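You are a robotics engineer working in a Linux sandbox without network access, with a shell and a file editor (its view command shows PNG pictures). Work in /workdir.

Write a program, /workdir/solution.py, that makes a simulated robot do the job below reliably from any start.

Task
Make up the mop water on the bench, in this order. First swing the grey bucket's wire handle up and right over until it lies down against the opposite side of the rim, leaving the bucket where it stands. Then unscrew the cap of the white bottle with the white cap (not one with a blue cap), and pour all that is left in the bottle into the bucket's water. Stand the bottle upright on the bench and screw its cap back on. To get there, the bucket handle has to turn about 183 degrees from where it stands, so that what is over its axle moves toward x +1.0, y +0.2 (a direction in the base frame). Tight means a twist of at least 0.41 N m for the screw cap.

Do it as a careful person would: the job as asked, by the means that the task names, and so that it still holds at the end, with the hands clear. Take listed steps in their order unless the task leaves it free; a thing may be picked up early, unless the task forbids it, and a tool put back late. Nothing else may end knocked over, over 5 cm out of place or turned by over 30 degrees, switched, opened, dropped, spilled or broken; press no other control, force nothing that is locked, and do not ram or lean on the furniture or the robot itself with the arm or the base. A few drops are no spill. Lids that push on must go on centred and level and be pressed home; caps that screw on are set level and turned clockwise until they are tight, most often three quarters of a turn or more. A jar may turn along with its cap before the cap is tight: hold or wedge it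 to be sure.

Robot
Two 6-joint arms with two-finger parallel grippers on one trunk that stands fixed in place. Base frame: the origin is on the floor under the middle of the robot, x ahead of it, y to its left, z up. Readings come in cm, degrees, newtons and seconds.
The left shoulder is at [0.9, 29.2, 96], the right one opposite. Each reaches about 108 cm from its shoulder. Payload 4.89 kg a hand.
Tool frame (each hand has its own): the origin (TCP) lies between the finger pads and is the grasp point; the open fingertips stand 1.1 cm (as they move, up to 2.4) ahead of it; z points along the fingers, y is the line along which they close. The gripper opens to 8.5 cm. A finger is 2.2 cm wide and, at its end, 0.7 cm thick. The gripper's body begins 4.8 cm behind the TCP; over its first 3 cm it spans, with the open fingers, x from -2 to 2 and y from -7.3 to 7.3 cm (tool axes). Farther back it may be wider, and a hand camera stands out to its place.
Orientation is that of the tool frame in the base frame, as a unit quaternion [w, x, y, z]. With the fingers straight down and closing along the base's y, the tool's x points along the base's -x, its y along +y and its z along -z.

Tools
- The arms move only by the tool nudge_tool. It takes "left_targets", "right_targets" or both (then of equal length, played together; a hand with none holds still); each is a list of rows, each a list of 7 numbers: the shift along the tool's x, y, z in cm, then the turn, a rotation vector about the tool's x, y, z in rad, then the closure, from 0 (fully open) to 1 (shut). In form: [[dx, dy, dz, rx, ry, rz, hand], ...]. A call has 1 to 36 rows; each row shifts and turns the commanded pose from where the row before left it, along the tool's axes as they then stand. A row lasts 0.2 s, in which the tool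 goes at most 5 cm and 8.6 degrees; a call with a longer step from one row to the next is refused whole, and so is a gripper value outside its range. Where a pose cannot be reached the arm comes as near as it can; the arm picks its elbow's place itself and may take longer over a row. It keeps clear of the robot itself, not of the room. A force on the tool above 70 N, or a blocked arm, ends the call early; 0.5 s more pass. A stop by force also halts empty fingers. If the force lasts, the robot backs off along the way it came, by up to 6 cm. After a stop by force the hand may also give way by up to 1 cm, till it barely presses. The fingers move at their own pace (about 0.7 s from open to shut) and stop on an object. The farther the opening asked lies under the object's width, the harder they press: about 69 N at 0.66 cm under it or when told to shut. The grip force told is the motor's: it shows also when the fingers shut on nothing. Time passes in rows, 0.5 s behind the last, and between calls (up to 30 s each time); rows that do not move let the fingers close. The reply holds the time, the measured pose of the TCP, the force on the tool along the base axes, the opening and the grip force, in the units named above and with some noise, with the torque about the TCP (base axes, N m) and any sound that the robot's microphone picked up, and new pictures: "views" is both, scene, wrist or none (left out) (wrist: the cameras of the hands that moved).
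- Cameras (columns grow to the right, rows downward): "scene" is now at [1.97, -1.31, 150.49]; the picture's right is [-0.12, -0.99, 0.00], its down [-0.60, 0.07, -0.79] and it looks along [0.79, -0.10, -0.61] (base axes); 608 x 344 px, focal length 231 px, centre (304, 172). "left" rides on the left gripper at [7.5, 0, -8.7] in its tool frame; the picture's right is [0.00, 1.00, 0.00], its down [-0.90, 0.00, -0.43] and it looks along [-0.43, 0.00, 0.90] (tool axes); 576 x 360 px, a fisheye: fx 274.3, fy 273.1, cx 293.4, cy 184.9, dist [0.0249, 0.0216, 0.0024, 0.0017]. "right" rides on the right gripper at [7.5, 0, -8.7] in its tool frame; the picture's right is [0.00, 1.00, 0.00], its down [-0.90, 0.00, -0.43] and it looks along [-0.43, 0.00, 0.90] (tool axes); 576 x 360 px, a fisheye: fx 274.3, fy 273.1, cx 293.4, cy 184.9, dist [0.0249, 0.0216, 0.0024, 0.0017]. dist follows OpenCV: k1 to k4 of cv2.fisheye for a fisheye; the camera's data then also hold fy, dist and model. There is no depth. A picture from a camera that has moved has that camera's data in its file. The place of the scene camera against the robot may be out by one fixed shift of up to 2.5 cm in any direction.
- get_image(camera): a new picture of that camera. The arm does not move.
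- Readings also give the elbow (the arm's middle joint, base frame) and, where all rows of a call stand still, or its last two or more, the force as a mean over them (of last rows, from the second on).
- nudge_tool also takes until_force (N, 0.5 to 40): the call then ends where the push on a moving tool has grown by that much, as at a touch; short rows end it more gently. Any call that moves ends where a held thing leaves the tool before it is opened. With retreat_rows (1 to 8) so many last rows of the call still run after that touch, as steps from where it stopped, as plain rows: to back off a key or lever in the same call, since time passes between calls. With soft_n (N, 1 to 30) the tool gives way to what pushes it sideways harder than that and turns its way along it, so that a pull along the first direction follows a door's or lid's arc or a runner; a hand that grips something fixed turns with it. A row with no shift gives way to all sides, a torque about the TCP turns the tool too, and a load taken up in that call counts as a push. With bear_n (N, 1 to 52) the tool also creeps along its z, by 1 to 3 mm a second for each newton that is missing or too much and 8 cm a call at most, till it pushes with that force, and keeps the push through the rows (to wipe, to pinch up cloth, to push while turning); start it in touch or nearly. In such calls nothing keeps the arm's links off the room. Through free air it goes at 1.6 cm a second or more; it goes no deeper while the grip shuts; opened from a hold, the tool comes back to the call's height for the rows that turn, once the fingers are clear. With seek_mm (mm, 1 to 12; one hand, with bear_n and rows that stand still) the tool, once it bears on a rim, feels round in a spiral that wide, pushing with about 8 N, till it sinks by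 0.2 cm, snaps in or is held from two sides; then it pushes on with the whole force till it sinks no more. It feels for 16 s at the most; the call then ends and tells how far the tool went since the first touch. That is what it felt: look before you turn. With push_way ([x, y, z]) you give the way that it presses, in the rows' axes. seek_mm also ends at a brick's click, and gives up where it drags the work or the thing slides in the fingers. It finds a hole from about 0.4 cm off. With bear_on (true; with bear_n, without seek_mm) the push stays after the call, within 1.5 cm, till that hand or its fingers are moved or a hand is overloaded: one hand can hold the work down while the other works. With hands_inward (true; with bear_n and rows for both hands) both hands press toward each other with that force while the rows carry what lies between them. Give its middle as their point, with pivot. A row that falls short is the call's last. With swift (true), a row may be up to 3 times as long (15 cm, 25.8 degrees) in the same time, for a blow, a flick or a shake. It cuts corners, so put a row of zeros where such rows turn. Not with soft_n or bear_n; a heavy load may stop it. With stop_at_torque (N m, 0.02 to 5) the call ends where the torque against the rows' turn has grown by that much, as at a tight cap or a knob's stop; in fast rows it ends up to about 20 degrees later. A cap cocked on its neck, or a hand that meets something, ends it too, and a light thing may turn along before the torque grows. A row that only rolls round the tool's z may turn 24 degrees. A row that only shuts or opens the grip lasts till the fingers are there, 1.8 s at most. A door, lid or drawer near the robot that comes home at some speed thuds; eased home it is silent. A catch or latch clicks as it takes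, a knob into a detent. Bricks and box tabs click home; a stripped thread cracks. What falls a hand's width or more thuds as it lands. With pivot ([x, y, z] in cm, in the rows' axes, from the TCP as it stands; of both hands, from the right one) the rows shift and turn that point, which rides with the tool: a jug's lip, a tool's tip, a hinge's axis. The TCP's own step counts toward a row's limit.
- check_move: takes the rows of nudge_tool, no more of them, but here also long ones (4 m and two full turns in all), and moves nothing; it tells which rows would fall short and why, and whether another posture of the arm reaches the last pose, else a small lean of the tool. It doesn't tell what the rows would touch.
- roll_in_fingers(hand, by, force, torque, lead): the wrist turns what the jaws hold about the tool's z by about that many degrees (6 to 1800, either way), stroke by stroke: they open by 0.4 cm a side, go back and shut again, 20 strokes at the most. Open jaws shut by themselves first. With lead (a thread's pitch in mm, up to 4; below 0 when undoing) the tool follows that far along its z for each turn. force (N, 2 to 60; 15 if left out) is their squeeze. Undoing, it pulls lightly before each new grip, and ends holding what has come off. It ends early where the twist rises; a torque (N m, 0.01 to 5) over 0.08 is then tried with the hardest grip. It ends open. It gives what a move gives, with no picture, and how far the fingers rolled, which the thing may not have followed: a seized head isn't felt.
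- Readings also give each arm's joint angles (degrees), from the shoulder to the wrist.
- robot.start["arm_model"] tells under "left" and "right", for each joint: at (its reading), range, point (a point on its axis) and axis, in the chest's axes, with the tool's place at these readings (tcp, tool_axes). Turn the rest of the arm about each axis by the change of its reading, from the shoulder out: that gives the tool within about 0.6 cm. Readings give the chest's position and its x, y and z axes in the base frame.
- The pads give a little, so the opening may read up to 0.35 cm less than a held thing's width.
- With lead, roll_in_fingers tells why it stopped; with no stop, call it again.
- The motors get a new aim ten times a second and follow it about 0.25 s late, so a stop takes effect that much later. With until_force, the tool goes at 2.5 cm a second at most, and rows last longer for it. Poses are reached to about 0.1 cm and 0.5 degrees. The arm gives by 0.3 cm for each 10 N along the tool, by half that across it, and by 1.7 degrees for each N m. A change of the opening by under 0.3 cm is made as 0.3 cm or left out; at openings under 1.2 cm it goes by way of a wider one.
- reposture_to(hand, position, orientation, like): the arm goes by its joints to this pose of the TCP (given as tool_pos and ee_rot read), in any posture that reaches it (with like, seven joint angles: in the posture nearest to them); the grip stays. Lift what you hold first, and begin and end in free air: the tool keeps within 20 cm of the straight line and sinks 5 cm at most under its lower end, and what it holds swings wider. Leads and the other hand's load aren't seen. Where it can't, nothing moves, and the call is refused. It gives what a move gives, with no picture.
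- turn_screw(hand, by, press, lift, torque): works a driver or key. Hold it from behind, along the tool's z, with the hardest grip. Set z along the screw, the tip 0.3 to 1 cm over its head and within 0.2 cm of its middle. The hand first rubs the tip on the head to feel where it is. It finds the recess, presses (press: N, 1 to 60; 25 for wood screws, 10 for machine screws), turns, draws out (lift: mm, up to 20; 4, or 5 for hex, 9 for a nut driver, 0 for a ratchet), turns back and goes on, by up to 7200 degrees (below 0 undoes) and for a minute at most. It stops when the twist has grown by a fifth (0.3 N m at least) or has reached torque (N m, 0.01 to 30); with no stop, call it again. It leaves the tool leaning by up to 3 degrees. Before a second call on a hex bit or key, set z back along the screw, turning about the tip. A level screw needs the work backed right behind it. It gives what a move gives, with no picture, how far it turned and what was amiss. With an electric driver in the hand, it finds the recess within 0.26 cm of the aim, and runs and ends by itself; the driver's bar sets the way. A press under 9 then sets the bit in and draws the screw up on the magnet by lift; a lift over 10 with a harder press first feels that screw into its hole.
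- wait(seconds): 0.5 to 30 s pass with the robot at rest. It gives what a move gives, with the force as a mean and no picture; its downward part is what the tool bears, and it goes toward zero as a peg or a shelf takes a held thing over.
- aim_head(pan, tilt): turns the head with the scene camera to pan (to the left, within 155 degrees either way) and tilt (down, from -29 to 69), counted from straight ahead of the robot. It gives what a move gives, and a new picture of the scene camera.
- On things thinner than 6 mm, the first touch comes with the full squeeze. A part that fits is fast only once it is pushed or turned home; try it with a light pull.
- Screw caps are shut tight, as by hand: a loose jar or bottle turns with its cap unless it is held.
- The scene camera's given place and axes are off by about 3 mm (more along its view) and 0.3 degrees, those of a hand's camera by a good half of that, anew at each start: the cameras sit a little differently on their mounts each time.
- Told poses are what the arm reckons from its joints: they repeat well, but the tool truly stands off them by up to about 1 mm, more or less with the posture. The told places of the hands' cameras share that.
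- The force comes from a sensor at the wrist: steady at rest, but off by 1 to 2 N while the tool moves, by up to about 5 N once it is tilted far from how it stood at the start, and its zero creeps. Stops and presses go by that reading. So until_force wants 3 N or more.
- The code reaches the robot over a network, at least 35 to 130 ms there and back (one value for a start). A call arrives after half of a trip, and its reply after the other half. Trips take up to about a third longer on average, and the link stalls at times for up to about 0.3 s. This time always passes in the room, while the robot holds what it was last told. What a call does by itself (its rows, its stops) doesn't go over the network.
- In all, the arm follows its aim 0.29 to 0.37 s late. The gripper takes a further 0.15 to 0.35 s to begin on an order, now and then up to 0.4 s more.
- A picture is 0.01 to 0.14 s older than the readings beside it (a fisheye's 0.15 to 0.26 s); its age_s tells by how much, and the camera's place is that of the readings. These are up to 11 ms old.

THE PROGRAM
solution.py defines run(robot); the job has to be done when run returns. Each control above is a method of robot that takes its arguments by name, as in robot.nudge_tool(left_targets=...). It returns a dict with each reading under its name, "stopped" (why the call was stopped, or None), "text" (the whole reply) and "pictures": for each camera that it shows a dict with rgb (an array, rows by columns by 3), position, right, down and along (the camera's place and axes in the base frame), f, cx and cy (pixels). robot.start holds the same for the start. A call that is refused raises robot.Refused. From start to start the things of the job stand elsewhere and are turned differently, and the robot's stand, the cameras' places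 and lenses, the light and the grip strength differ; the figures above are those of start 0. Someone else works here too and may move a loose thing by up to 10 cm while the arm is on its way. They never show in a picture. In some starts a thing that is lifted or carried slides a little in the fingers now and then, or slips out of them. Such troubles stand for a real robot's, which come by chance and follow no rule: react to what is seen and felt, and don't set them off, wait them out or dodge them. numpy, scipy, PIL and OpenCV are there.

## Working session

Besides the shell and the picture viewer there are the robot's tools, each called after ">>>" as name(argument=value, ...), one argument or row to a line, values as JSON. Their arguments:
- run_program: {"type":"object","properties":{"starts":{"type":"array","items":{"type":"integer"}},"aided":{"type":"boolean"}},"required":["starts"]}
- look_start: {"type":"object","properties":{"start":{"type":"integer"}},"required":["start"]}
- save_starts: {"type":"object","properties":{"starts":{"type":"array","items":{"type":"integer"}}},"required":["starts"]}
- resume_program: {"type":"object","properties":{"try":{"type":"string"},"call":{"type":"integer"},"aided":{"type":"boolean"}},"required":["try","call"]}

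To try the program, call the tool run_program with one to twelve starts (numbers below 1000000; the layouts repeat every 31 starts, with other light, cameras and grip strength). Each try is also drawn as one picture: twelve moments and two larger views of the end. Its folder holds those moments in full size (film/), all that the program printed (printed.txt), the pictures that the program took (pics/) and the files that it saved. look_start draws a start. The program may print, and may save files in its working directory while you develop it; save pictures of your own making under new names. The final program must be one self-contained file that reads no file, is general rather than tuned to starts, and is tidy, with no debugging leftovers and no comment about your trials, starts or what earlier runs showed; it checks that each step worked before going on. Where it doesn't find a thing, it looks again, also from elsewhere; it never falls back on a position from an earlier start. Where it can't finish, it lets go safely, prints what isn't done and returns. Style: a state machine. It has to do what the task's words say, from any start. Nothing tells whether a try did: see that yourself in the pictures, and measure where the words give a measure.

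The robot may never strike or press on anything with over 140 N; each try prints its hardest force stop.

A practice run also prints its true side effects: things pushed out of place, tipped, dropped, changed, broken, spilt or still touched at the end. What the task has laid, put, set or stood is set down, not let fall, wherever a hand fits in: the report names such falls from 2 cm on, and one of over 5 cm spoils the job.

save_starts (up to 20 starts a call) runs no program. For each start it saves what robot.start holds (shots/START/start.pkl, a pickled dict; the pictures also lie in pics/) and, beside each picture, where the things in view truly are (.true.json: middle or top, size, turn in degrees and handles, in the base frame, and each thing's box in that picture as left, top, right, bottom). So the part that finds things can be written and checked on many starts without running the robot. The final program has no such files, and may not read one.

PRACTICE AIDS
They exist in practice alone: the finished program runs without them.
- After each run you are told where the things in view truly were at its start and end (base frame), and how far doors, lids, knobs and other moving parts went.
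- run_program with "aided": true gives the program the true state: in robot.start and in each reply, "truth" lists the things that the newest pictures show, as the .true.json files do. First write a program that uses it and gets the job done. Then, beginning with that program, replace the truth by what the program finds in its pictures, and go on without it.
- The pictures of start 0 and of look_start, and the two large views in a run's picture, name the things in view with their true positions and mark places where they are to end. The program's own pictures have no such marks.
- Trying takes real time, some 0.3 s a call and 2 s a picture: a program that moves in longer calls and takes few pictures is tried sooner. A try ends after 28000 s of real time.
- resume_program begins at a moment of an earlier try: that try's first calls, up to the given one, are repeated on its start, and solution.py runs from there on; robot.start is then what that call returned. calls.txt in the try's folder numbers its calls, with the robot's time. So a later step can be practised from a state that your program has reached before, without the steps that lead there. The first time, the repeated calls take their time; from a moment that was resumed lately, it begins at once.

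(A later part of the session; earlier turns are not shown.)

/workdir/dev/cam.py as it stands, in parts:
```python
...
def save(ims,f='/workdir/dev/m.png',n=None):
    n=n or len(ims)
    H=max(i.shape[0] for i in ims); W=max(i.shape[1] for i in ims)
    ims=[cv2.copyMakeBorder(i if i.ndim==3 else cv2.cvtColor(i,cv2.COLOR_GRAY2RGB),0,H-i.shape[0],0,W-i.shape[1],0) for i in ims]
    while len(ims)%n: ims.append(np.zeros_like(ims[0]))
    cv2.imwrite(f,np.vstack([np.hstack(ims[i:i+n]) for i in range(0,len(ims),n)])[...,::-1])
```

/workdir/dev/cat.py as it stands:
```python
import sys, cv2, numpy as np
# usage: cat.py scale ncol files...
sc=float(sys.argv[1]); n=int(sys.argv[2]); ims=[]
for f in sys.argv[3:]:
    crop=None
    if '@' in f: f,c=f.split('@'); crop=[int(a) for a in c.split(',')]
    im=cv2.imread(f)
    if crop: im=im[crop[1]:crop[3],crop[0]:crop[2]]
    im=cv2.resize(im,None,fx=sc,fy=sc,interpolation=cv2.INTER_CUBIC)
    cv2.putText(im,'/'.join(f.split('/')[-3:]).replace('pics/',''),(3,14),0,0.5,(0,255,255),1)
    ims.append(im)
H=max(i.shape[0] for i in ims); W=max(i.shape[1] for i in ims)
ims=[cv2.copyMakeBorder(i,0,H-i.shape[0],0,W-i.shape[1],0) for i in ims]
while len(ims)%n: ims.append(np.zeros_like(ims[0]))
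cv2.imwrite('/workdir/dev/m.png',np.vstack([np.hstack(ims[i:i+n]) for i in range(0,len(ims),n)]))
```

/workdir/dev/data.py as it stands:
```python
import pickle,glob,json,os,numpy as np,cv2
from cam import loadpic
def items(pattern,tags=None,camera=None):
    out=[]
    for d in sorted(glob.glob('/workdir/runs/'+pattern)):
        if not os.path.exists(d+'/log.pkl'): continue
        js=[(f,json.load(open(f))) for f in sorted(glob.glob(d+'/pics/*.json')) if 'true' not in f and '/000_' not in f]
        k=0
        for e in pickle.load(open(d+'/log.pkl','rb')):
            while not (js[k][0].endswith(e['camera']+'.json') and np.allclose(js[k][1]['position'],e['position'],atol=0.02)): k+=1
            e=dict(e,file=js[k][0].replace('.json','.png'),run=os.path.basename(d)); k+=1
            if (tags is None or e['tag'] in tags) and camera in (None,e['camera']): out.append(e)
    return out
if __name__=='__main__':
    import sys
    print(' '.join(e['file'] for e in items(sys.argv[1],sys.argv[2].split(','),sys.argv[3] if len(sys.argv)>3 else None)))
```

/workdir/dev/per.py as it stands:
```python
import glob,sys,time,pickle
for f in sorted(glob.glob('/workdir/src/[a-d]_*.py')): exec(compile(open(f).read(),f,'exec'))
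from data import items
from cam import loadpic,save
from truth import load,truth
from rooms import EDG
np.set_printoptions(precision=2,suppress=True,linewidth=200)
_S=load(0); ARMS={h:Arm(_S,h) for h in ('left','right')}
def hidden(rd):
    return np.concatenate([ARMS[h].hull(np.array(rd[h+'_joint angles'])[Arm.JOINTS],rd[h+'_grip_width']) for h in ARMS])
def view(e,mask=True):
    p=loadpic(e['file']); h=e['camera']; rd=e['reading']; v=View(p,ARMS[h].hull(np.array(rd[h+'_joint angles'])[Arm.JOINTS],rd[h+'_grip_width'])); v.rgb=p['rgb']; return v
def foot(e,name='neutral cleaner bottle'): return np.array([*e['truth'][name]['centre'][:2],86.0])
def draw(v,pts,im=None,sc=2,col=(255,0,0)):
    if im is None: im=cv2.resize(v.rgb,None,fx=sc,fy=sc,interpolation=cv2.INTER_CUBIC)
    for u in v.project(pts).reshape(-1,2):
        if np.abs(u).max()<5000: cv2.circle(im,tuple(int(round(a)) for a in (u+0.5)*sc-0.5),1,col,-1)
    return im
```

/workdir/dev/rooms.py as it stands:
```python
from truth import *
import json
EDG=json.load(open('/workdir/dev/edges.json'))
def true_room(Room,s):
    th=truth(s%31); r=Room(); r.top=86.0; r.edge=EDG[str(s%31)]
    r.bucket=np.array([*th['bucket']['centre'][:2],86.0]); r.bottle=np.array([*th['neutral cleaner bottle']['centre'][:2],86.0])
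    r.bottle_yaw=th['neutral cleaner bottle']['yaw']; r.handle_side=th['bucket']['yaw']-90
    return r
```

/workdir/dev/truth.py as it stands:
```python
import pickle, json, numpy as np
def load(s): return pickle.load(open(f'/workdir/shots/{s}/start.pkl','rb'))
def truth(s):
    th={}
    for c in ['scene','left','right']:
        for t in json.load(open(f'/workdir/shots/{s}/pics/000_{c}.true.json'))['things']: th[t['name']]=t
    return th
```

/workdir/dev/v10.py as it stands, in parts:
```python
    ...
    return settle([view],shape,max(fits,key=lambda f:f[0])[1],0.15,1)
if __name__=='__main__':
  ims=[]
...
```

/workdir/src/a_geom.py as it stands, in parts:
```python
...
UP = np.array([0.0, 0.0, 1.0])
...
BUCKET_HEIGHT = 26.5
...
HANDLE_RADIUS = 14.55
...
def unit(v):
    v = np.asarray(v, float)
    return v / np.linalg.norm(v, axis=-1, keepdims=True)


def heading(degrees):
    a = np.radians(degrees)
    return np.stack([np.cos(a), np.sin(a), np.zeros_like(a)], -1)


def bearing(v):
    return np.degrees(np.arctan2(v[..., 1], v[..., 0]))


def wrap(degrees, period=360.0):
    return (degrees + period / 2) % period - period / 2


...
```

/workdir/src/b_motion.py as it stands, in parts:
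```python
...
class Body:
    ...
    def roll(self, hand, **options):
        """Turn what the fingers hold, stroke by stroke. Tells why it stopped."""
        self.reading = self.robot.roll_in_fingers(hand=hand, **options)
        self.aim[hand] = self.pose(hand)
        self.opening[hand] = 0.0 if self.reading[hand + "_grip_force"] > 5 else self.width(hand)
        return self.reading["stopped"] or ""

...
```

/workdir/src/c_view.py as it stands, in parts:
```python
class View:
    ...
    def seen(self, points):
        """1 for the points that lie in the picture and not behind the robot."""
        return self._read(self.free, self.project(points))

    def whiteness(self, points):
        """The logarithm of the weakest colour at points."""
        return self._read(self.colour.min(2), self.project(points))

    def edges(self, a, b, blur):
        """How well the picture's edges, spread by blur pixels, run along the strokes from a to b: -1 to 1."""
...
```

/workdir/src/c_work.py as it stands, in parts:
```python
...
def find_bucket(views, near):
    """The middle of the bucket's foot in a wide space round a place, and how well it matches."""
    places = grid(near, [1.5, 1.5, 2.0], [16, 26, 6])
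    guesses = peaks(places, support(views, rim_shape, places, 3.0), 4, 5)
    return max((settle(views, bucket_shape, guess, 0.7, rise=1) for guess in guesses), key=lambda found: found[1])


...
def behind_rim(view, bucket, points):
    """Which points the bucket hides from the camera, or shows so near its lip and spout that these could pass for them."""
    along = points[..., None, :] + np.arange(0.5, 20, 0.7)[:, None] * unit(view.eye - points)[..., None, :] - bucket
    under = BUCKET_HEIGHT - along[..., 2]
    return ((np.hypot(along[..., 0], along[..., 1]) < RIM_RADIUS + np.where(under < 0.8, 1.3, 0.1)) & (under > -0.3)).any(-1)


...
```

>>> run_program(
  starts=[108,139,124,155,118,149,100,106,109,101,104,115],
  aided=true,
)

```text
start 108: the program ran to its end; ended at 289 s after 142 calls; force stops 0; side effects: none; picture: runs/019_start108/film.png
truly, at the start (base frame, cm): bucket handle middle [75.2, 15.6, 109.8], turned to 93.0 degrees (shut 93.0, open -93.0); neutral cleaner bottle middle [55.0, -28.9, 96.6], turned -160.0 degrees; bucket middle [62.3, 18.7, 99.2], turned 77.0 degrees; pad bench top top [92.3, 10.0, 86.0], turned -90.0 degrees; screw cap middle [55.0, -28.9, 106.6], turned -160.0 degrees
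truly, at the end (base frame, cm): bucket handle middle [75.2, 15.6, 109.8], turned to 93.0 degrees (shut 93.0, open -93.0); neutral cleaner bottle middle [55.0, -28.9, 96.6], turned -160.0 degrees; bucket middle [62.3, 18.7, 99.2], turned 77.0 degrees; pad bench top top [92.3, 10.0, 86.0], turned -90.0 degrees; screw cap middle [55.0, -28.9, 106.6], turned -160.0 degrees
truly, parts that move: bucket handle turns from 93 (shut) to -93 (open) degrees: 93 at the start, 93 to 93 on the way, 93 at the end

start 139: the program ran to its end; ended at 295 s after 142 calls; force stops 0; side effects: none; picture: runs/019_start139/film.png
truly, at the start (base frame, cm): bucket handle middle [75.2, 15.6, 109.8], turned to 93.0 degrees (shut 93.0, open -93.0); neutral cleaner bottle middle [55.0, -28.9, 96.6], turned -160.0 degrees; bucket middle [62.3, 18.7, 99.2], turned 77.0 degrees; pad bench top top [92.3, 10.0, 86.0], turned -90.0 degrees; screw cap middle [55.0, -28.9, 106.6], turned -160.0 degrees
truly, at the end (base frame, cm): bucket handle middle [75.2, 15.6, 109.8], turned to 93.0 degrees (shut 93.0, open -93.0); neutral cleaner bottle middle [55.0, -28.9, 96.6], turned -160.0 degrees; bucket middle [62.3, 18.7, 99.2], turned 77.0 degrees; pad bench top top [92.3, 10.0, 86.0], turned -90.0 degrees; screw cap middle [55.0, -28.9, 106.6], turned -160.0 degrees
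truly, parts that move: bucket handle turns from 93 (shut) to -93 (open) degrees: 93 at the start, 93 to 93 on the way, 93 at the end

start 124: the program ran to its end; ended at 271 s after 130 calls; force stops 0; side effects: none; picture: runs/019_start124/film.png
truly, at the start (base frame, cm): bucket handle middle [49.3, 4.0, 109.8], turned to 93.0 degrees (shut 93.0, open -93.0); neutral cleaner bottle middle [70.7, -19.2, 96.6], turned 169.0 degrees; bucket middle [62.3, 6.6, 99.2], turned -79.0 degrees
truly, at the end (base frame, cm): bucket handle middle [75.3, 9.2, 109.8], turned to -93.0 degrees (shut 93.0, open -93.0); neutral cleaner bottle middle [70.7, -19.2, 96.6], turned 169.0 degrees; bucket middle [62.3, 6.5, 99.2], turned -78.0 degrees
truly, parts that move: bucket handle turns from 93 (shut) to -93 (open) degrees: 93 at the start, -93 to 93 on the way, -93 at the end; brush drawer slides from 0 (shut) to 400 (open) mm: 0 at the start, 0 to 0 on the way, 0 at the end

start 155: the program ran to its end; ended at 268 s after 130 calls; force stops 0; side effects: none; picture: runs/019_start155/film.png
truly, at the start (base frame, cm): bucket handle middle [49.3, 4.0, 109.8], turned to 93.0 degrees (shut 93.0, open -93.0); neutral cleaner bottle middle [70.7, -19.2, 96.6], turned 169.0 degrees; bucket middle [62.3, 6.6, 99.2], turned -79.0 degrees
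truly, at the end (base frame, cm): bucket handle middle [75.4, 9.2, 109.8], turned to -93.0 degrees (shut 93.0, open -93.0); neutral cleaner bottle middle [70.7, -19.2, 96.6], turned 169.0 degrees; bucket middle [62.4, 6.5, 99.2], turned -78.0 degrees
truly, parts that move: bucket handle turns from 93 (shut) to -93 (open) degrees: 93 at the start, -93 to 93 on the way, -93 at the end; brush drawer slides from 0 (shut) to 400 (open) mm: 0 at the start, 0 to 0 on the way, 0 at the end

start 118: the program ran to its end; ended at 257 s after 130 calls; force stops 0; side effects: none; picture: runs/019_start118/film.png
truly, at the start (base frame, cm): bucket handle middle [47.9, 6.2, 109.8], turned to 93.0 degrees (shut 93.0, open -93.0); neutral cleaner bottle middle [63.8, -39.1, 96.6], turned 61.0 degrees; bucket middle [61.0, 8.1, 99.2], turned -82.0 degrees
truly, at the end (base frame, cm): bucket handle middle [74.2, 10.0, 109.8], turned to -93.0 degrees (shut 93.0, open -93.0); neutral cleaner bottle middle [63.8, -39.1, 96.6], turned 61.0 degrees; bucket middle [61.1, 8.0, 99.2], turned -82.0 degrees; pad bench top top [92.3, 5.0, 86.0], turned -90.0 degrees; screw cap middle [63.8, -39.1, 106.6], turned 61.0 degrees
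truly, parts that move: bucket handle turns from 93 (shut) to -93 (open) degrees: 93 at the start, -93 to 93 on the way, -93 at the end; brush drawer slides from 0 (shut) to 400 (open) mm: 0 at the start, 0 to 0 on the way, 0 at the end

start 149: the program ran to its end; ended at 239 s after 116 calls; force stops 0; side effects: none; picture: runs/019_start149/film.png
truly, at the start (base frame, cm): bucket handle middle [47.9, 6.2, 109.8], turned to 93.0 degrees (shut 93.0, open -93.0); neutral cleaner bottle middle [63.8, -39.1, 96.6], turned 61.0 degrees; bucket middle [61.0, 8.1, 99.2], turned -82.0 degrees
truly, at the end (base frame, cm): bucket handle middle [74.1, 10.2, 109.8], turned to -93.0 degrees (shut 93.0, open -93.0); neutral cleaner bottle middle [63.8, -39.1, 96.6], turned 61.0 degrees; bucket middle [61.0, 8.1, 99.2], turned -81.0 degrees; pad bench top top [92.3, 5.0, 86.0], turned -90.0 degrees; screw cap middle [63.8, -39.1, 106.6], turned 61.0 degrees
truly, parts that move: bucket handle turns from 93 (shut) to -93 (open) degrees: 93 at the start, -93 to 93 on the way, -93 at the end; brush drawer slides from 0 (shut) to 400 (open) mm: 0 at the start, 0 to 0 on the way, 0 at the end

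start 100: the program ran to its end; ended at 164 s after 62 calls; force stops 0; side effects: none; picture: runs/019_start100/film.png
truly, at the start (base frame, cm): bucket handle middle [55.4, -3.0, 109.8], turned to 93.0 degrees (shut 93.0, open -93.0); neutral cleaner bottle middle [58.1, -29.5, 96.6], turned -11.0 degrees; bucket middle [56.4, 10.2, 99.2], turned -4.0 degrees; screw cap middle [58.1, -29.5, 106.6], turned -11.0 degrees
truly, at the end (base frame, cm): bucket handle middle [57.4, 23.5, 109.8], turned to -93.0 degrees (shut 93.0, open -93.0); neutral cleaner bottle middle [58.1, -29.5, 96.6], turned -11.0 degrees; bucket middle [56.4, 10.3, 99.2], turned -4.0 degrees; pad bench top top [87.3, 10.0, 86.0], turned -90.0 degrees; high absorbency mop pad middle [85.0, 37.0, 87.1], its own corners [[77.3, 56.7, 87.1], [78.7, 16.8, 87.1], [92.7, 17.3, 87.1], [91.3, 57.1, 87.1]], 100% lying open
truly, parts that move: bucket handle turns from 93 (shut) to -93 (open) degrees: 93 at the start, -93 to 93 on the way, -93 at the end; brush drawer slides from 0 (shut) to 400 (open) mm: 0 at the start, 0 to 0 on the way, 0 at the end

start 106: the program ran to its end; ended at 229 s after 114 calls; force stops 0; side effects: none; picture: runs/019_start106/film.png
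truly, at the start (base frame, cm): bucket handle middle [43.5, 18.9, 109.8], turned to 93.0 degrees (shut 93.0, open -93.0); neutral cleaner bottle middle [60.6, -28.2, 96.6], turned 143.0 degrees; bucket middle [56.3, 22.3, 99.2], turned -75.0 degrees; pad bench top top [87.3, 10.0, 86.0], turned -90.0 degrees; screw cap middle [60.6, -28.2, 106.6], turned 143.0 degrees
truly, at the end (base frame, cm): bucket handle middle [68.9, 25.9, 109.8], turned to -93.0 degrees (shut 93.0, open -93.0); neutral cleaner bottle middle [60.6, -28.2, 96.6], turned 143.0 degrees; bucket middle [56.2, 22.2, 99.2], turned -74.0 degrees; pad bench top top [87.3, 10.0, 86.0], turned -90.0 degrees
truly, parts that move: bucket handle turns from 93 (shut) to -93 (open) degrees: 93 at the start, -93 to 93 on the way, -93 at the end; brush drawer slides from 0 (shut) to 400 (open) mm: 0 at the start, 0 to 0 on the way, 0 at the end

start 109: the program ran to its end; ended at 279 s after 130 calls; force stops 0; side effects: none; picture: runs/019_start109/film.png
truly, at the start (base frame, cm): bucket handle middle [55.5, -1.5, 109.8], turned to 93.0 degrees (shut 93.0, open -93.0); neutral cleaner bottle middle [65.3, -23.6, 96.6], turned 54.0 degrees; bucket middle [67.6, 3.9, 99.2], turned -66.0 degrees; screw cap middle [65.3, -23.6, 106.6], turned 54.0 degrees
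truly, at the end (base frame, cm): bucket handle middle [79.7, 9.3, 109.8], turned to -93.0 degrees (shut 93.0, open -93.0); neutral cleaner bottle middle [65.3, -23.6, 96.6], turned 54.0 degrees; bucket middle [67.6, 3.8, 99.2], turned -66.0 degrees; pad bench top top [97.3, 15.0, 86.0], turned -90.0 degrees
truly, parts that move: bucket handle turns from 93 (shut) to -93 (open) degrees: 93 at the start, -93 to 93 on the way, -93 at the end; brush drawer slides from 0 (shut) to 400 (open) mm: 0 at the start, 0 to 0 on the way, 0 at the end

start 101: the program ran to its end; ended at 53 s after 22 calls; force stops 0; side effects: none; picture: runs/019_start101/film.png
truly, at the start (base frame, cm): bucket handle middle [68.0, -16.8, 109.8], turned to 93.0 degrees (shut 93.0, open -93.0); neutral cleaner bottle middle [73.3, -37.4, 96.6], turned -131.0 degrees; bucket middle [69.8, -3.6, 99.2], turned -8.0 degrees
truly, at the end (base frame, cm): bucket handle middle [71.6, 9.7, 109.8], turned to -93.0 degrees (shut 93.0, open -93.0); neutral cleaner bottle middle [73.3, -37.4, 96.6], turned -131.0 degrees; bucket middle [69.9, -3.5, 99.2], turned -7.0 degrees
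truly, parts that move: bucket handle turns from 93 (shut) to -93 (open) degrees: 93 at the start, -93 to 93 on the way, -93 at the end; brush drawer slides from 0 (shut) to 400 (open) mm: 0 at the start, 0 to 0 on the way, 0 at the end

start 104: the program ran to its end; ended at 85 s after 35 calls; force stops 0; side effects: none; picture: runs/019_start104/film.png
truly, at the start (base frame, cm): bucket handle middle [63.4, 9.0, 109.8], turned to 93.0 degrees (shut 93.0, open -93.0); neutral cleaner bottle middle [74.3, -28.1, 96.6], turned 62.0 degrees; bucket middle [64.1, 22.3, 99.2], turned -3.0 degrees; pad bench top top [92.3, 15.0, 86.0], turned -90.0 degrees
truly, at the end (base frame, cm): bucket handle middle [64.9, 35.5, 109.8], turned to -93.0 degrees (shut 93.0, open -93.0); neutral cleaner bottle middle [74.3, -28.1, 96.6], turned 62.0 degrees; bucket middle [64.1, 22.3, 99.2], turned -3.0 degrees; pad bench top top [92.3, 15.0, 86.0], turned -90.0 degrees
truly, parts that move: bucket handle turns from 93 (shut) to -93 (open) degrees: 93 at the start, -93 to 93 on the way, -93 at the end; brush drawer slides from 0 (shut) to 400 (open) mm: 0 at the start, 0 to 0 on the way, 0 at the end

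start 115: the program ran to its end; ended at 96 s after 38 calls; force stops 0; side effects: none; picture: runs/019_start115/film.png
truly, at the start (base frame, cm): bucket handle middle [66.4, -5.0, 109.8], turned to 93.0 degrees (shut 93.0, open -93.0); neutral cleaner bottle middle [69.8, -32.9, 96.6], turned 38.0 degrees; bucket middle [63.6, 8.0, 99.2], turned 12.0 degrees
truly, at the end (base frame, cm): bucket handle middle [60.8, 21.2, 109.8], turned to -93.0 degrees (shut 93.0, open -93.0); neutral cleaner bottle middle [69.8, -32.9, 96.6], turned 38.0 degrees; bucket middle [63.6, 8.3, 99.2], turned 12.0 degrees; pad bench top top [92.3, 10.0, 86.0], turned -90.0 degrees
truly, parts that move: bucket handle turns from 93 (shut) to -93 (open) degrees: 93 at the start, -93 to 93 on the way, -93 at the end; brush drawer slides from 0 (shut) to 400 (open) mm: 0 at the start, 0 to 0 on the way, 0 at the end
```

```bash
cd /workdir; for s in 108 124 106 100 115 104 101; do echo "#### $s"; grep -v "^   #[0-9]* \(nudge  \|get_i\)\|find_edge\|find_bottle" runs/019_start$s/printed.txt | sed 's/np.float64//g; s/array//; s/T=\[[^]]*\]//; s/q=\[[^]]*\]//' | cut -c1-150 | head -${N:-26}; done
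```

```text
#### 108
===== survey
  > find_bucket (([61.92, 18.7 , 85.74]), (0.5718757444051069))
===== find_handle
  > grip_support 0.07 307.5
  > grip_support 0.3 348.0
  > grip_support 0.17 342.0
  > grip_support 0.14 178.5
  > grip_support 0.17 189.0
find_handle: the bucket's handle is not in sight
===== recover
===== survey
  > find_bucket (([61.92, 18.7 , 85.74]), (0.576422368349738))
===== find_handle
  > grip_support 0.08 216.0
  > grip_support 0.35 348.0
  > grip_support 0.11 81.0
  > grip_support 0.15 177.0
  > grip_support 0.17 189.0
find_handle: the bucket's handle is not in sight
===== recover
===== survey
  > find_bucket (([61.92, 18.7 , 85.74]), (0.5764880383481674))
===== find_handle
  > grip_support 0.15 327.0
  > grip_support 0.36 346.5
  > grip_support 0.13 342.0
#### 124
===== survey
  > find_bucket (([62.2 ,  6.7 , 85.84]), (0.6201971515083399))
===== find_handle
  > grip_support 1.6 192.0
===== swing_handle
  > plan_swing ('left', 45, -45, -1)
  > settle 1 (([61.59,  6.86, 86.62]), (0.5402381890100022))
  > settle 3 (([61.91,  6.54, 86.29]), (0.5766084316325163))
   #11 nudge {'until_force': 6} t=22.6 Lx10 p=[48.47,6.17,111.83] F=[-6.4,0.5,-1.6]  w=8.53 g=0.1 
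   #12 nudge {'until_force': 7} t=27.1 Lx11 p=[50.63,7.18,120.46] F=[-5.6,0.0,-2.1]  w=5.95 g=1.0 
   #13 nudge {'until_force': 12} t=35.0 Lx19 p=[65.62,10.69,125.9] F=[-3.3,-1.7,-0.4]  w=2.39 g=0.3 
   #14 nudge {'until_force': 12} t=42.9 Lx20 p=[73.42,11.46,111.65] F=[-2.0,-4.2,-0.3]  w=8.37 g=0.0 
===== survey
  > find_bucket (([62.2 ,  6.7 , 85.84]), (0.6202506478293829))
===== find_handle
  > grip_support 0.11 202.5
  > grip_support 0.17 274.5
  > grip_support 0.46 31.5
  > grip_support 0.14 273.0
  > grip_support 0.13 196.5
find_handle: the bucket's handle is not in sight
===== recover
===== survey
  > find_bucket (([62.2 ,  6.7 , 85.84]), (0.6271244757759548))
===== find_handle
  > grip_support 0.11 202.5
#### 106
===== survey
  > find_bucket (([56.08, 22.2 , 85.88]), (0.5751398031536091))
===== find_handle
  > grip_support 1.62 193.5
===== swing_handle
  > plan_swing ('left', 45, -30, 1)
  > settle 1 (([55.68, 22.2 , 86.28]), (0.5780385548265722))
  > settle 3 (([55.95, 21.96, 86.11]), (0.5651266771566336))
   #11 nudge {'until_force': 6} t=21.1 Lx10 p=[42.53,21.0,111.61] F=[-0.1,-1.8,0.5]  w=8.51 g=0.0 
   #12 nudge {'until_force': 7} t=25.5 Lx11 p=[44.72,21.89,120.31] F=[0.2,-1.8,-0.3]  w=6.0 g=0.1 
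   #13 nudge {'until_force': 12} t=33.5 Lx19 p=[59.59,25.74,125.86] F=[1.5,-0.8,-0.3]  w=2.4 g=0.4 
   #14 nudge {'until_force': 12} t=41.4 Lx20 p=[67.34,26.95,111.48] F=[0.9,-1.6,-0.6]  w=8.35 g=0.0 
===== survey
  > find_bucket (([56.04, 22.08, 85.88]), (0.579466804988506))
===== find_handle
  > grip_support 0.83 183.0
  > grip_support 0.26 334.5
  > grip_support 0.47 31.5
  > grip_support 0.11 175.5
  > grip_support 0.11 181.5
===== swing_handle
swing_handle: no hand can swing the handle
===== recover
===== survey
  > find_bucket (([55.92, 22.08, 85.88]), (0.5791659102772259))
===== find_handle
#### 100
===== survey
  > find_bucket (([56.38, 10.28, 85.22]), (0.6034422224581777))
===== find_handle
  > grip_support 1.75 267.0
===== swing_handle
  > plan_swing ('left', 45, -15, 1)
  > settle 1 (([55.98,  9.85, 86.12]), (0.6026827362872657))
  > settle 3 (([56.38, 10.18, 85.08]), (0.5622407893581198))
   #11 nudge {'until_force': 6} t=21.7 Lx10 p=[53.63,-2.79,110.47] F=[-1.1,-1.0,2.3]  w=8.51 g=0.1 
   #12 nudge {'until_force': 7} t=26.1 Lx11 p=[53.6,-0.53,119.16] F=[-1.0,-1.5,0.7]  w=5.97 g=0.6 
   #13 nudge {'until_force': 12} t=33.9 Lx19 p=[54.24,14.71,124.8] F=[0.3,-0.2,-0.1]  w=2.44 g=0.2 
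   #14 nudge {'until_force': 12} t=41.7 Lx20 p=[55.0,22.45,110.32] F=[1.9,-0.4,-0.5]  w=8.35 g=0.1 
===== survey
  > find_bucket (([56.58, 10.06, 85.68]), (0.5996152960319545))
===== find_handle
  > grip_support 0.92 186.0
===== swing_handle
  > plan_swing ('left', 45, -45, 1)
  > settle 1 (([56.67,  9.38, 85.75]), (0.500134949498448))
  > settle 3 (([56.45,  9.98, 85.89]), (0.5695389889269733))
   #27 nudge {'until_force': 6} t=68.0 Lx10 p=[43.38,10.49,111.05] F=[1.6,-0.4,0.5]  w=8.35 g=0.1 
   #28 nudge {'until_force': 7} t=72.2 Lx11 p=[45.54,11.3,119.64] F=[1.7,-0.9,-0.1]  w=5.97 g=0.1 
   #29 nudge {'until_force': 12} t=79.8 Lx19 p=[60.44,13.2,124.95] F=[2.1,0.1,-0.4]  w=2.38 g=0.1 
   #30 nudge {'until_force': 12} t=85.8 Lx20 p=[67.47,13.02,116.19] F=[4.3,2.6,1.0]  w=8.42 g=1.6  STOP: stopped in row 16 (left hand): the force on t
===== survey
  > find_bucket (([56.58, 10.06, 85.68]), (0.6011489348561025))
#### 115
===== survey
  > find_bucket (([63.96,  7.92, 85.46]), (0.5996237772687406))
===== find_handle
  > grip_support 1.73 283.5
===== swing_handle
  > plan_swing ('right', 45, -30, 1)
  > settle 1 (([63.8 ,  7.8 , 85.96]), (0.5479337419559892))
  > settle 3 (([63.8 ,  7.72, 86.  ]), (0.5800015286557628))
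   #11 nudge {'until_force': 6} t=20.9 Rx10 p=[64.79,-5.64,111.51] F=[2.0,-2.3,-1.0]  w=8.53 g=0.1 
   #12 nudge {'until_force': 7} t=25.4 Rx11 p=[63.89,-3.55,120.19] F=[2.3,-2.5,-0.5]  w=6.01 g=0.8 
   #13 nudge {'until_force': 12} t=33.3 Rx19 p=[60.03,11.42,125.75] F=[1.1,-0.2,0.4]  w=2.37 g=0.3 
   #14 nudge {'until_force': 12} t=41.2 Rx20 p=[58.85,19.16,111.38] F=[0.2,1.5,1.0]  w=8.37 g=0.1 
===== survey
  > find_bucket (([63.92,  8.04, 86.  ]), (0.5433477684854812))
===== find_handle
  > grip_support 0.17 93.0
  > grip_support 0.15 355.5
  > grip_support 0.19 28.5
  > grip_support 0.14 289.5
  > grip_support 1.55 103.5
Not done: pouring the bottle out; screwing the cap back on
                                                                                                                                                      
#### 104
===== survey
  > find_bucket (([63.58, 22.38, 86.12]), (0.5701904687203471))
===== find_handle
  > grip_support 1.77 268.5
===== swing_handle
  > plan_swing ('left', 45, -15, 1)
  > settle 1 (([63.52, 22.04, 86.37]), (0.614410007236264))
  > settle 3 (([63.58, 22.38, 86.18]), (0.5712955837855286))
   #11 nudge {'until_force': 6} t=20.2 Lx10 p=[61.2,9.39,111.59] F=[0.1,0.3,0.8]  w=8.53 g=0.0 
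   #12 nudge {'until_force': 7} t=24.6 Lx11 p=[61.09,11.64,120.33] F=[0.0,-0.6,0.2]  w=5.95 g=0.3 
   #13 nudge {'until_force': 12} t=32.5 Lx19 p=[61.38,26.89,125.97] F=[-0.7,-0.2,0.3]  w=2.45 g=0.0 
   #14 nudge {'until_force': 12} t=40.4 Lx20 p=[61.87,34.53,111.45] F=[0.0,-0.7,-1.3]  w=8.35 g=0.0 
===== survey
  > find_bucket (([63.7 , 22.38, 86.  ]), (0.5682663905739274))
===== find_handle
  > grip_support 0.15 223.5
  > grip_support 0.18 4.5
  > grip_support 0.18 178.5
  > grip_support 1.1 90.0
Not done: pouring the bottle out; screwing the cap back on
                                                                                                                                                      
#### 101
===== survey
  > find_bucket (([69.84, -3.58, 85.58]), (0.6207739647975096))
===== find_handle
  > grip_support 1.71 264.0
===== swing_handle
  > plan_swing ('left', 45, -45, 1)
  > settle 1 (([70.95, -3.66, 85.74]), (0.45297990875945654))
  > settle 3 (([69.61, -3.58, 85.98]), (0.5697718876720612))
   #11 nudge {'until_force': 6} t=21.7 Lx10 p=[65.86,-16.46,111.52] F=[-2.5,0.9,-1.5]  w=8.52 g=0.1 
   #12 nudge {'until_force': 7} t=26.1 Lx11 p=[65.57,-14.11,120.15] F=[-2.1,0.7,-1.3]  w=5.97 g=0.5 
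   #13 nudge {'until_force': 12} t=34.0 Lx19 p=[66.85,1.17,125.57] F=[-2.2,0.5,-1.7]  w=2.4 g=0.6 
   #14 nudge {'until_force': 12} t=41.9 Lx20 p=[68.51,8.86,111.31] F=[-1.1,0.9,-2.2]  w=8.4 g=0.1 
===== survey
  > find_bucket (([70.  , -3.42, 85.58]), (0.6180100063576481))
===== find_handle
  > grip_support 1.02 94.5
Not done: pouring the bottle out; screwing the cap back on
                                                                                                                                                      
```

```bash
cd /workdir/dev; python3 - <<'E'
from data import items
import os
fs=[]
for r in ('019_start108','019_start124','019_start106','019_start109'):
    fs+=[e['file'] for e in items(r,['find_handle'])[:3]]
os.system('python3 cat.py 1 3 '+' '.join(fs))
E
```

```text
(no output)
```

View /workdir/dev/m.png

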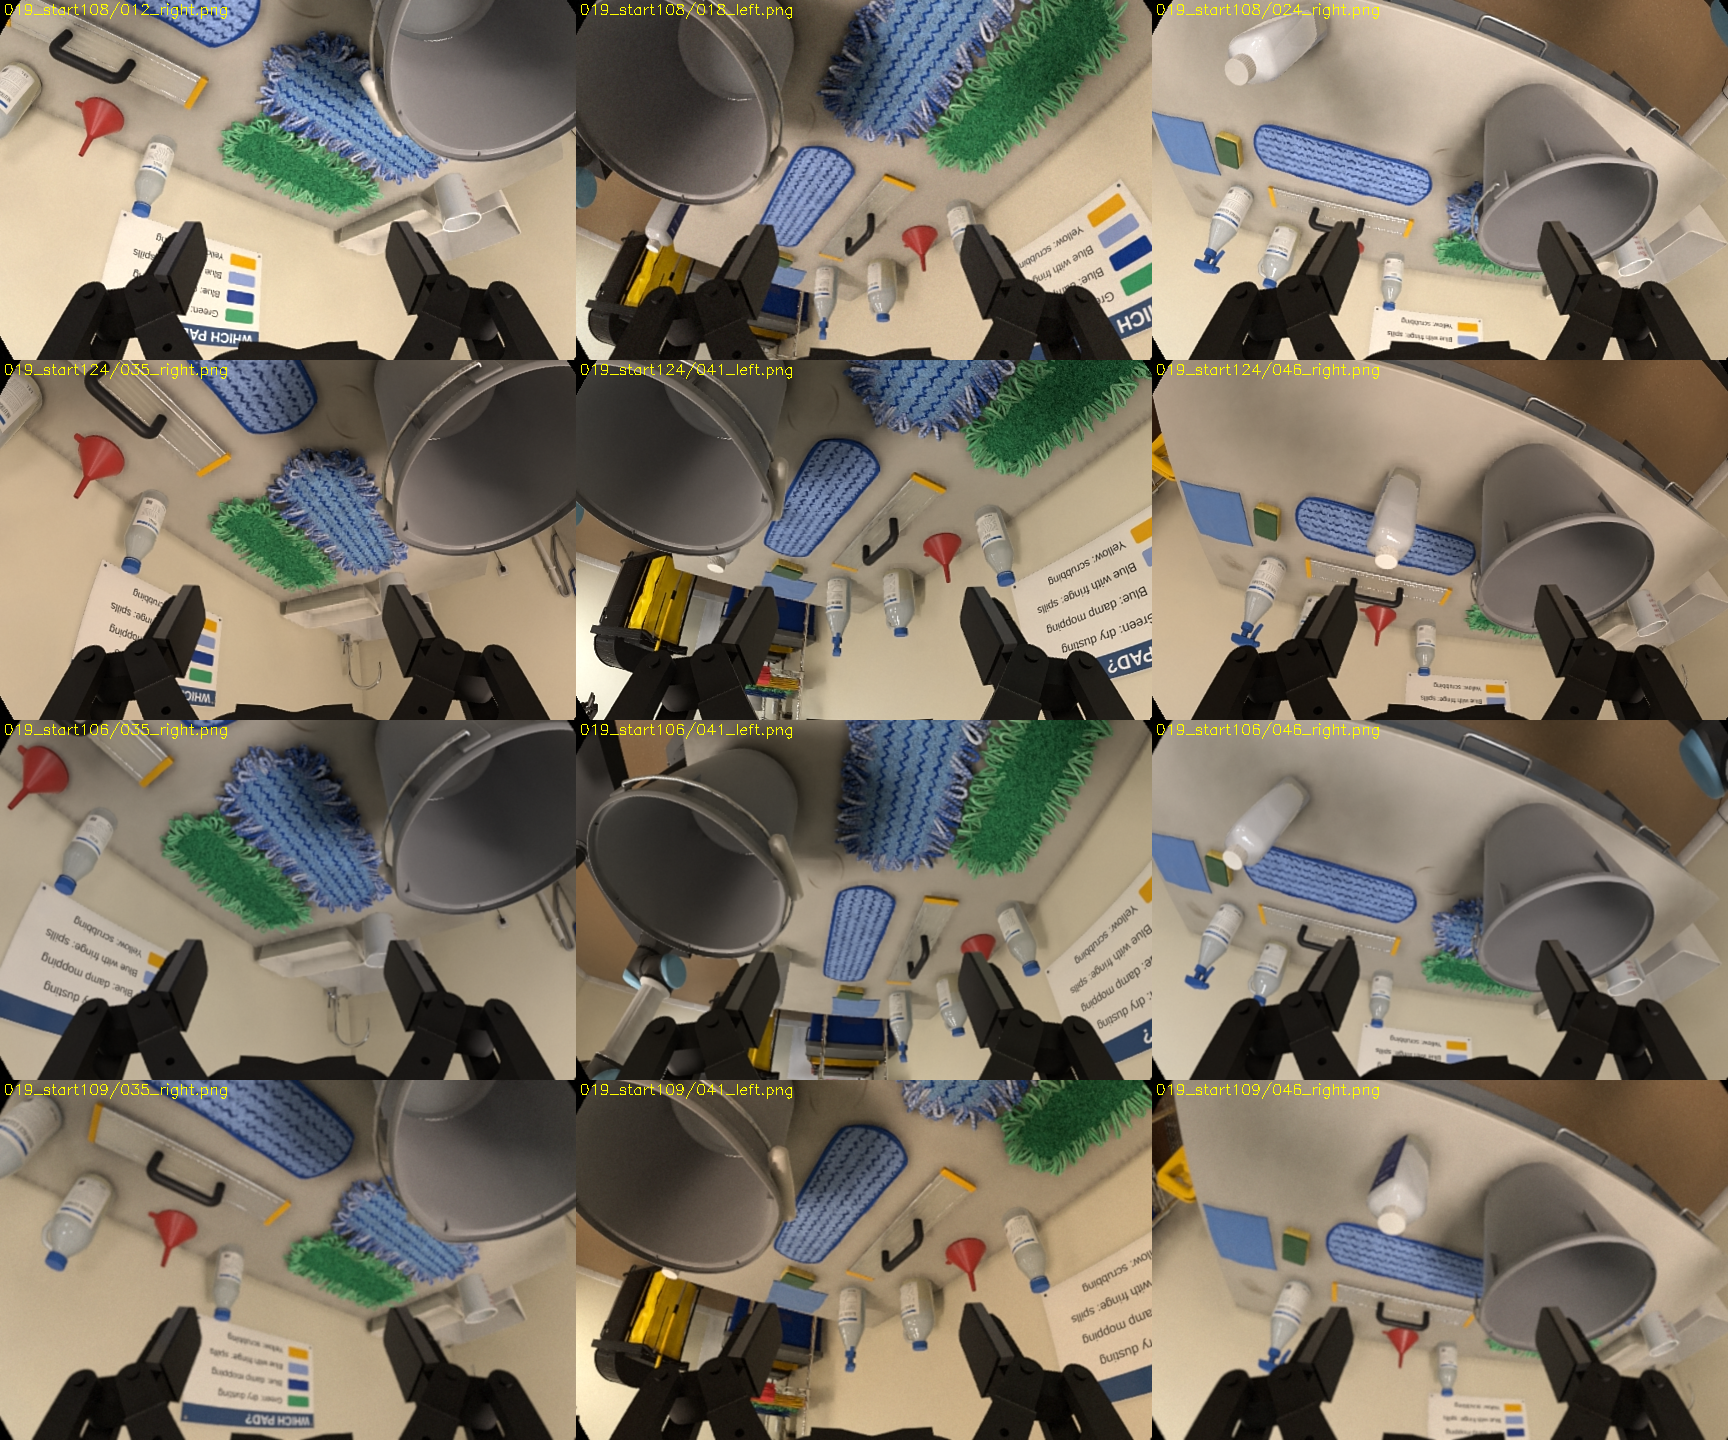

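```bash
cd /workdir/dev; cat > v13.py <<'E'
from per import *
from scipy.ndimage import uniform_filter1d
B=np.arange(0,360,1.5)
def wire(view,bucket,margin=1.3):
    core=bucket+HANDLE_RADIUS*heading(B)+(BUCKET_HEIGHT-2.3)*UP; run=heading(B+90)
    across=unit(np.cross(run,view.eye-core)); shown=view.seen(core)*~behind_rim(view,bucket,core); out=[]
    for line in (core+s*across for s in np.linspace(-0.75,0.75,11)):
        white=view.whiteness(line)
        fl=np.minimum(*[np.clip(white-view.whiteness(line+s*across),-0.1,0.25) for s in (-0.65,0.65)])/0.25
        ed=np.minimum(*[view.edges(at-0.2*run,at+0.2*run,1.0) for at in (line-0.3*across,line+0.3*across)])
        out.append(uniform_filter1d(fl+ed,5,mode='wrap'))
    return np.max(out,0),shown
def side_of(e):
    h=e['truth']['bucket handle']; return e['truth']['bucket']['yaw']-90+(180 if h['now']<0 else 0)
if __name__=='__main__':
  rows=[]
  for r in ('019_start108','019_start124','019_start106','019_start109','019_start100','019_start115','019_start104','019_start101'):
    es=[e for e in items(r) if e['camera']!='scene' and e['tag']!='recover']
    b=find_bucket([view(e) for e in es[:2]],np.array([66,0,86.]))[0]
    for e in es[:9]:
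        if e['tag']=='swing_handle': continue
        w,sh=wire(view(e),b); k=int(round((side_of(e)-180)%360/1.5)); w=np.roll(w,-k); sh=np.roll(sh,-k)
        c=np.stack([np.clip(w,0,1.5)/1.5*255]*3,-1); c[sh<0.5]=(0,0,90)
        im=cv2.resize(c[None].astype(np.uint8),(1440,16),interpolation=cv2.INTER_NEAREST); im[:,[360,1080]]=(255,0,0)
        im=np.hstack([np.zeros((16,260,3),np.uint8),im]); cv2.putText(im,f"{r[9:]} {e['tag'][:6]} {e['camera']} {wrap(side_of(e)):.0f}",(2,12),0,0.45,(255,255,0),1); rows.append(im)
  save(rows,n=1)
E
python3 v13.py
```

```text
(no output)
```

View /workdir/dev/m.png

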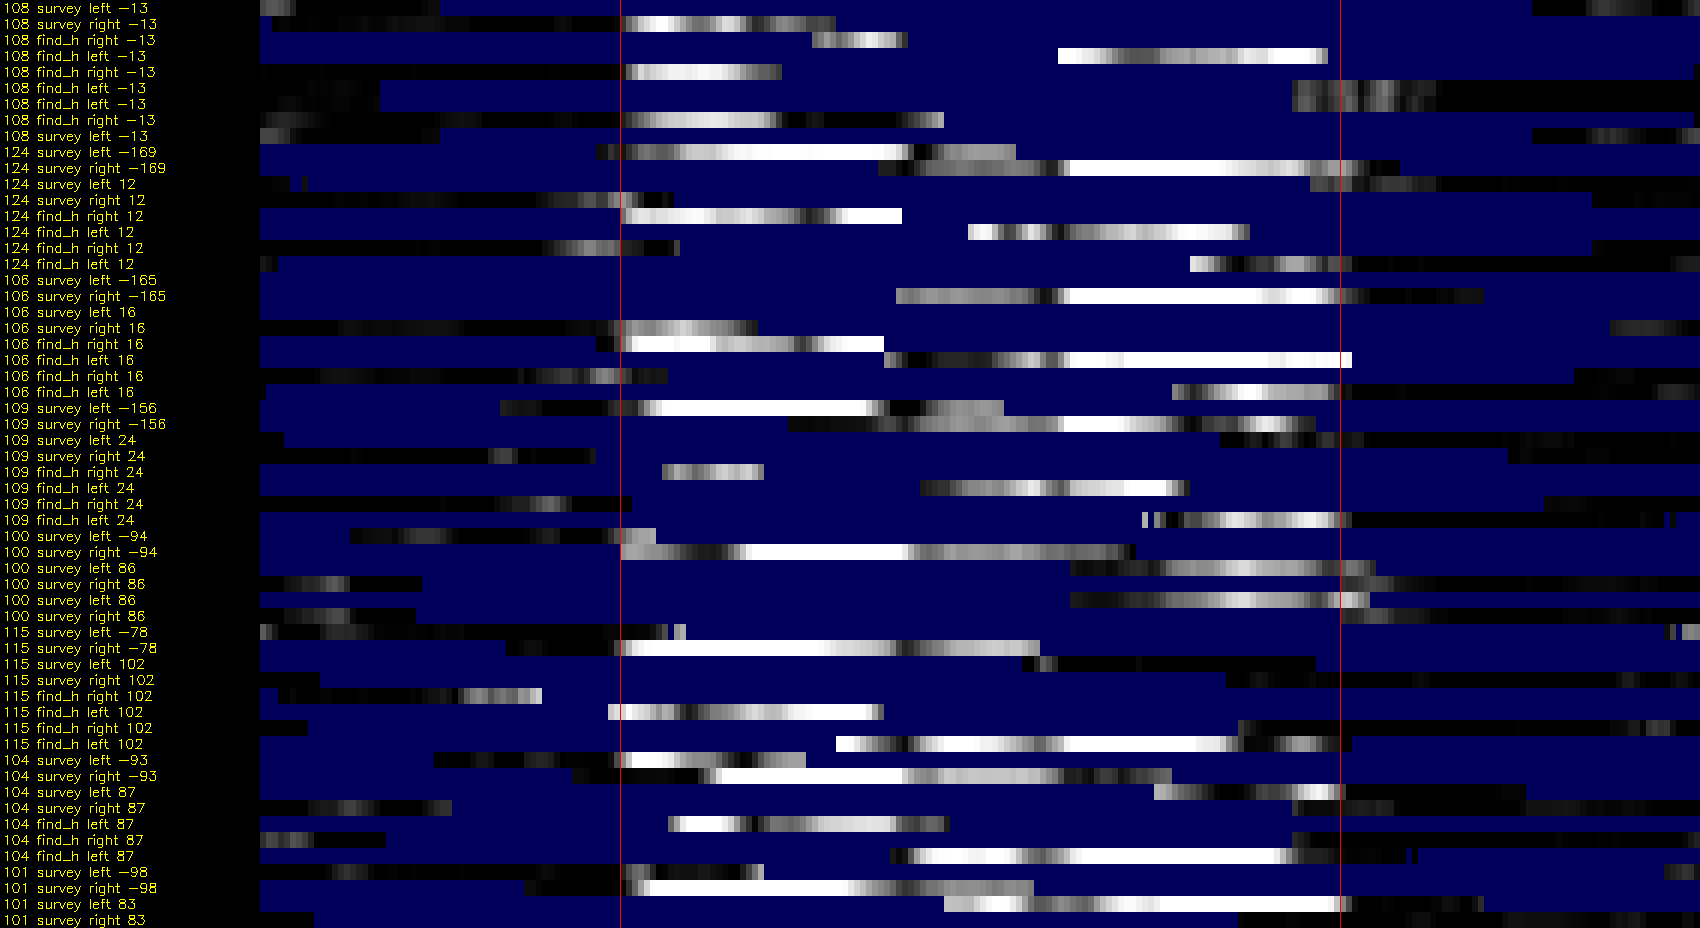

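```bash
cd /workdir/dev; cat > v14.py <<'E'
from per import *
from scipy.optimize import minimize
S=[]
for r in sorted({e['run'] for e in items('019*')}):
    es=[e for e in items(r) if e['camera']!='scene' and e['tag']!='recover']
    for e in es[:8]:
        v=view(e); b=foot(e,'bucket'); S.append((r,e['tag'],v,b,e['truth']['bucket']['yaw']+90))
if __name__=='__main__':
  rs=np.arange(12,15.5,0.05); zs=np.arange(22,27.5,0.05); Bs=np.arange(0,360,6.)
  acc=np.zeros((4,len(zs),len(rs))); cnt=np.zeros(4)
  for r,tag,v,b,spout in S:
    to=bearing(v.eye-b)
    for B in Bs[np.abs(wrap(Bs-spout))>30]:
        P=b+rs[None,:,None]*heading(B)+zs[:,None,None]*UP; t=heading(B+90)*0.2
        if v.seen(P[80,30][None])[0]<1: continue
        k=min(3,int(abs(wrap(B-to))/45)); acc[k]+=v.edges(P-t,P+t,0.5); cnt[k]+=1
  ims=[]
  for m in list(acc/cnt[:,None,None])+[acc.sum(0)/cnt.sum()]:
    im=cv2.applyColorMap(cv2.resize((np.clip(m/0.8,0,1)*255).astype(np.uint8)[::-1],None,fx=5,fy=5,interpolation=0),cv2.COLORMAP_JET)[...,::-1].copy()
    for R in (12.5,13,13.5,14,14.5,15):
        for Z in np.arange(22.5,27.1,0.5): cv2.circle(im,(int((R-12)*100+2),int((27.45-Z)*100+2)),3 if R==13.5 or Z==26.5 else 1,(255,255,255),-1)
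    ims.append(im)
  save(ims)
E
python3 v14.py
```

```text
(no output)
```

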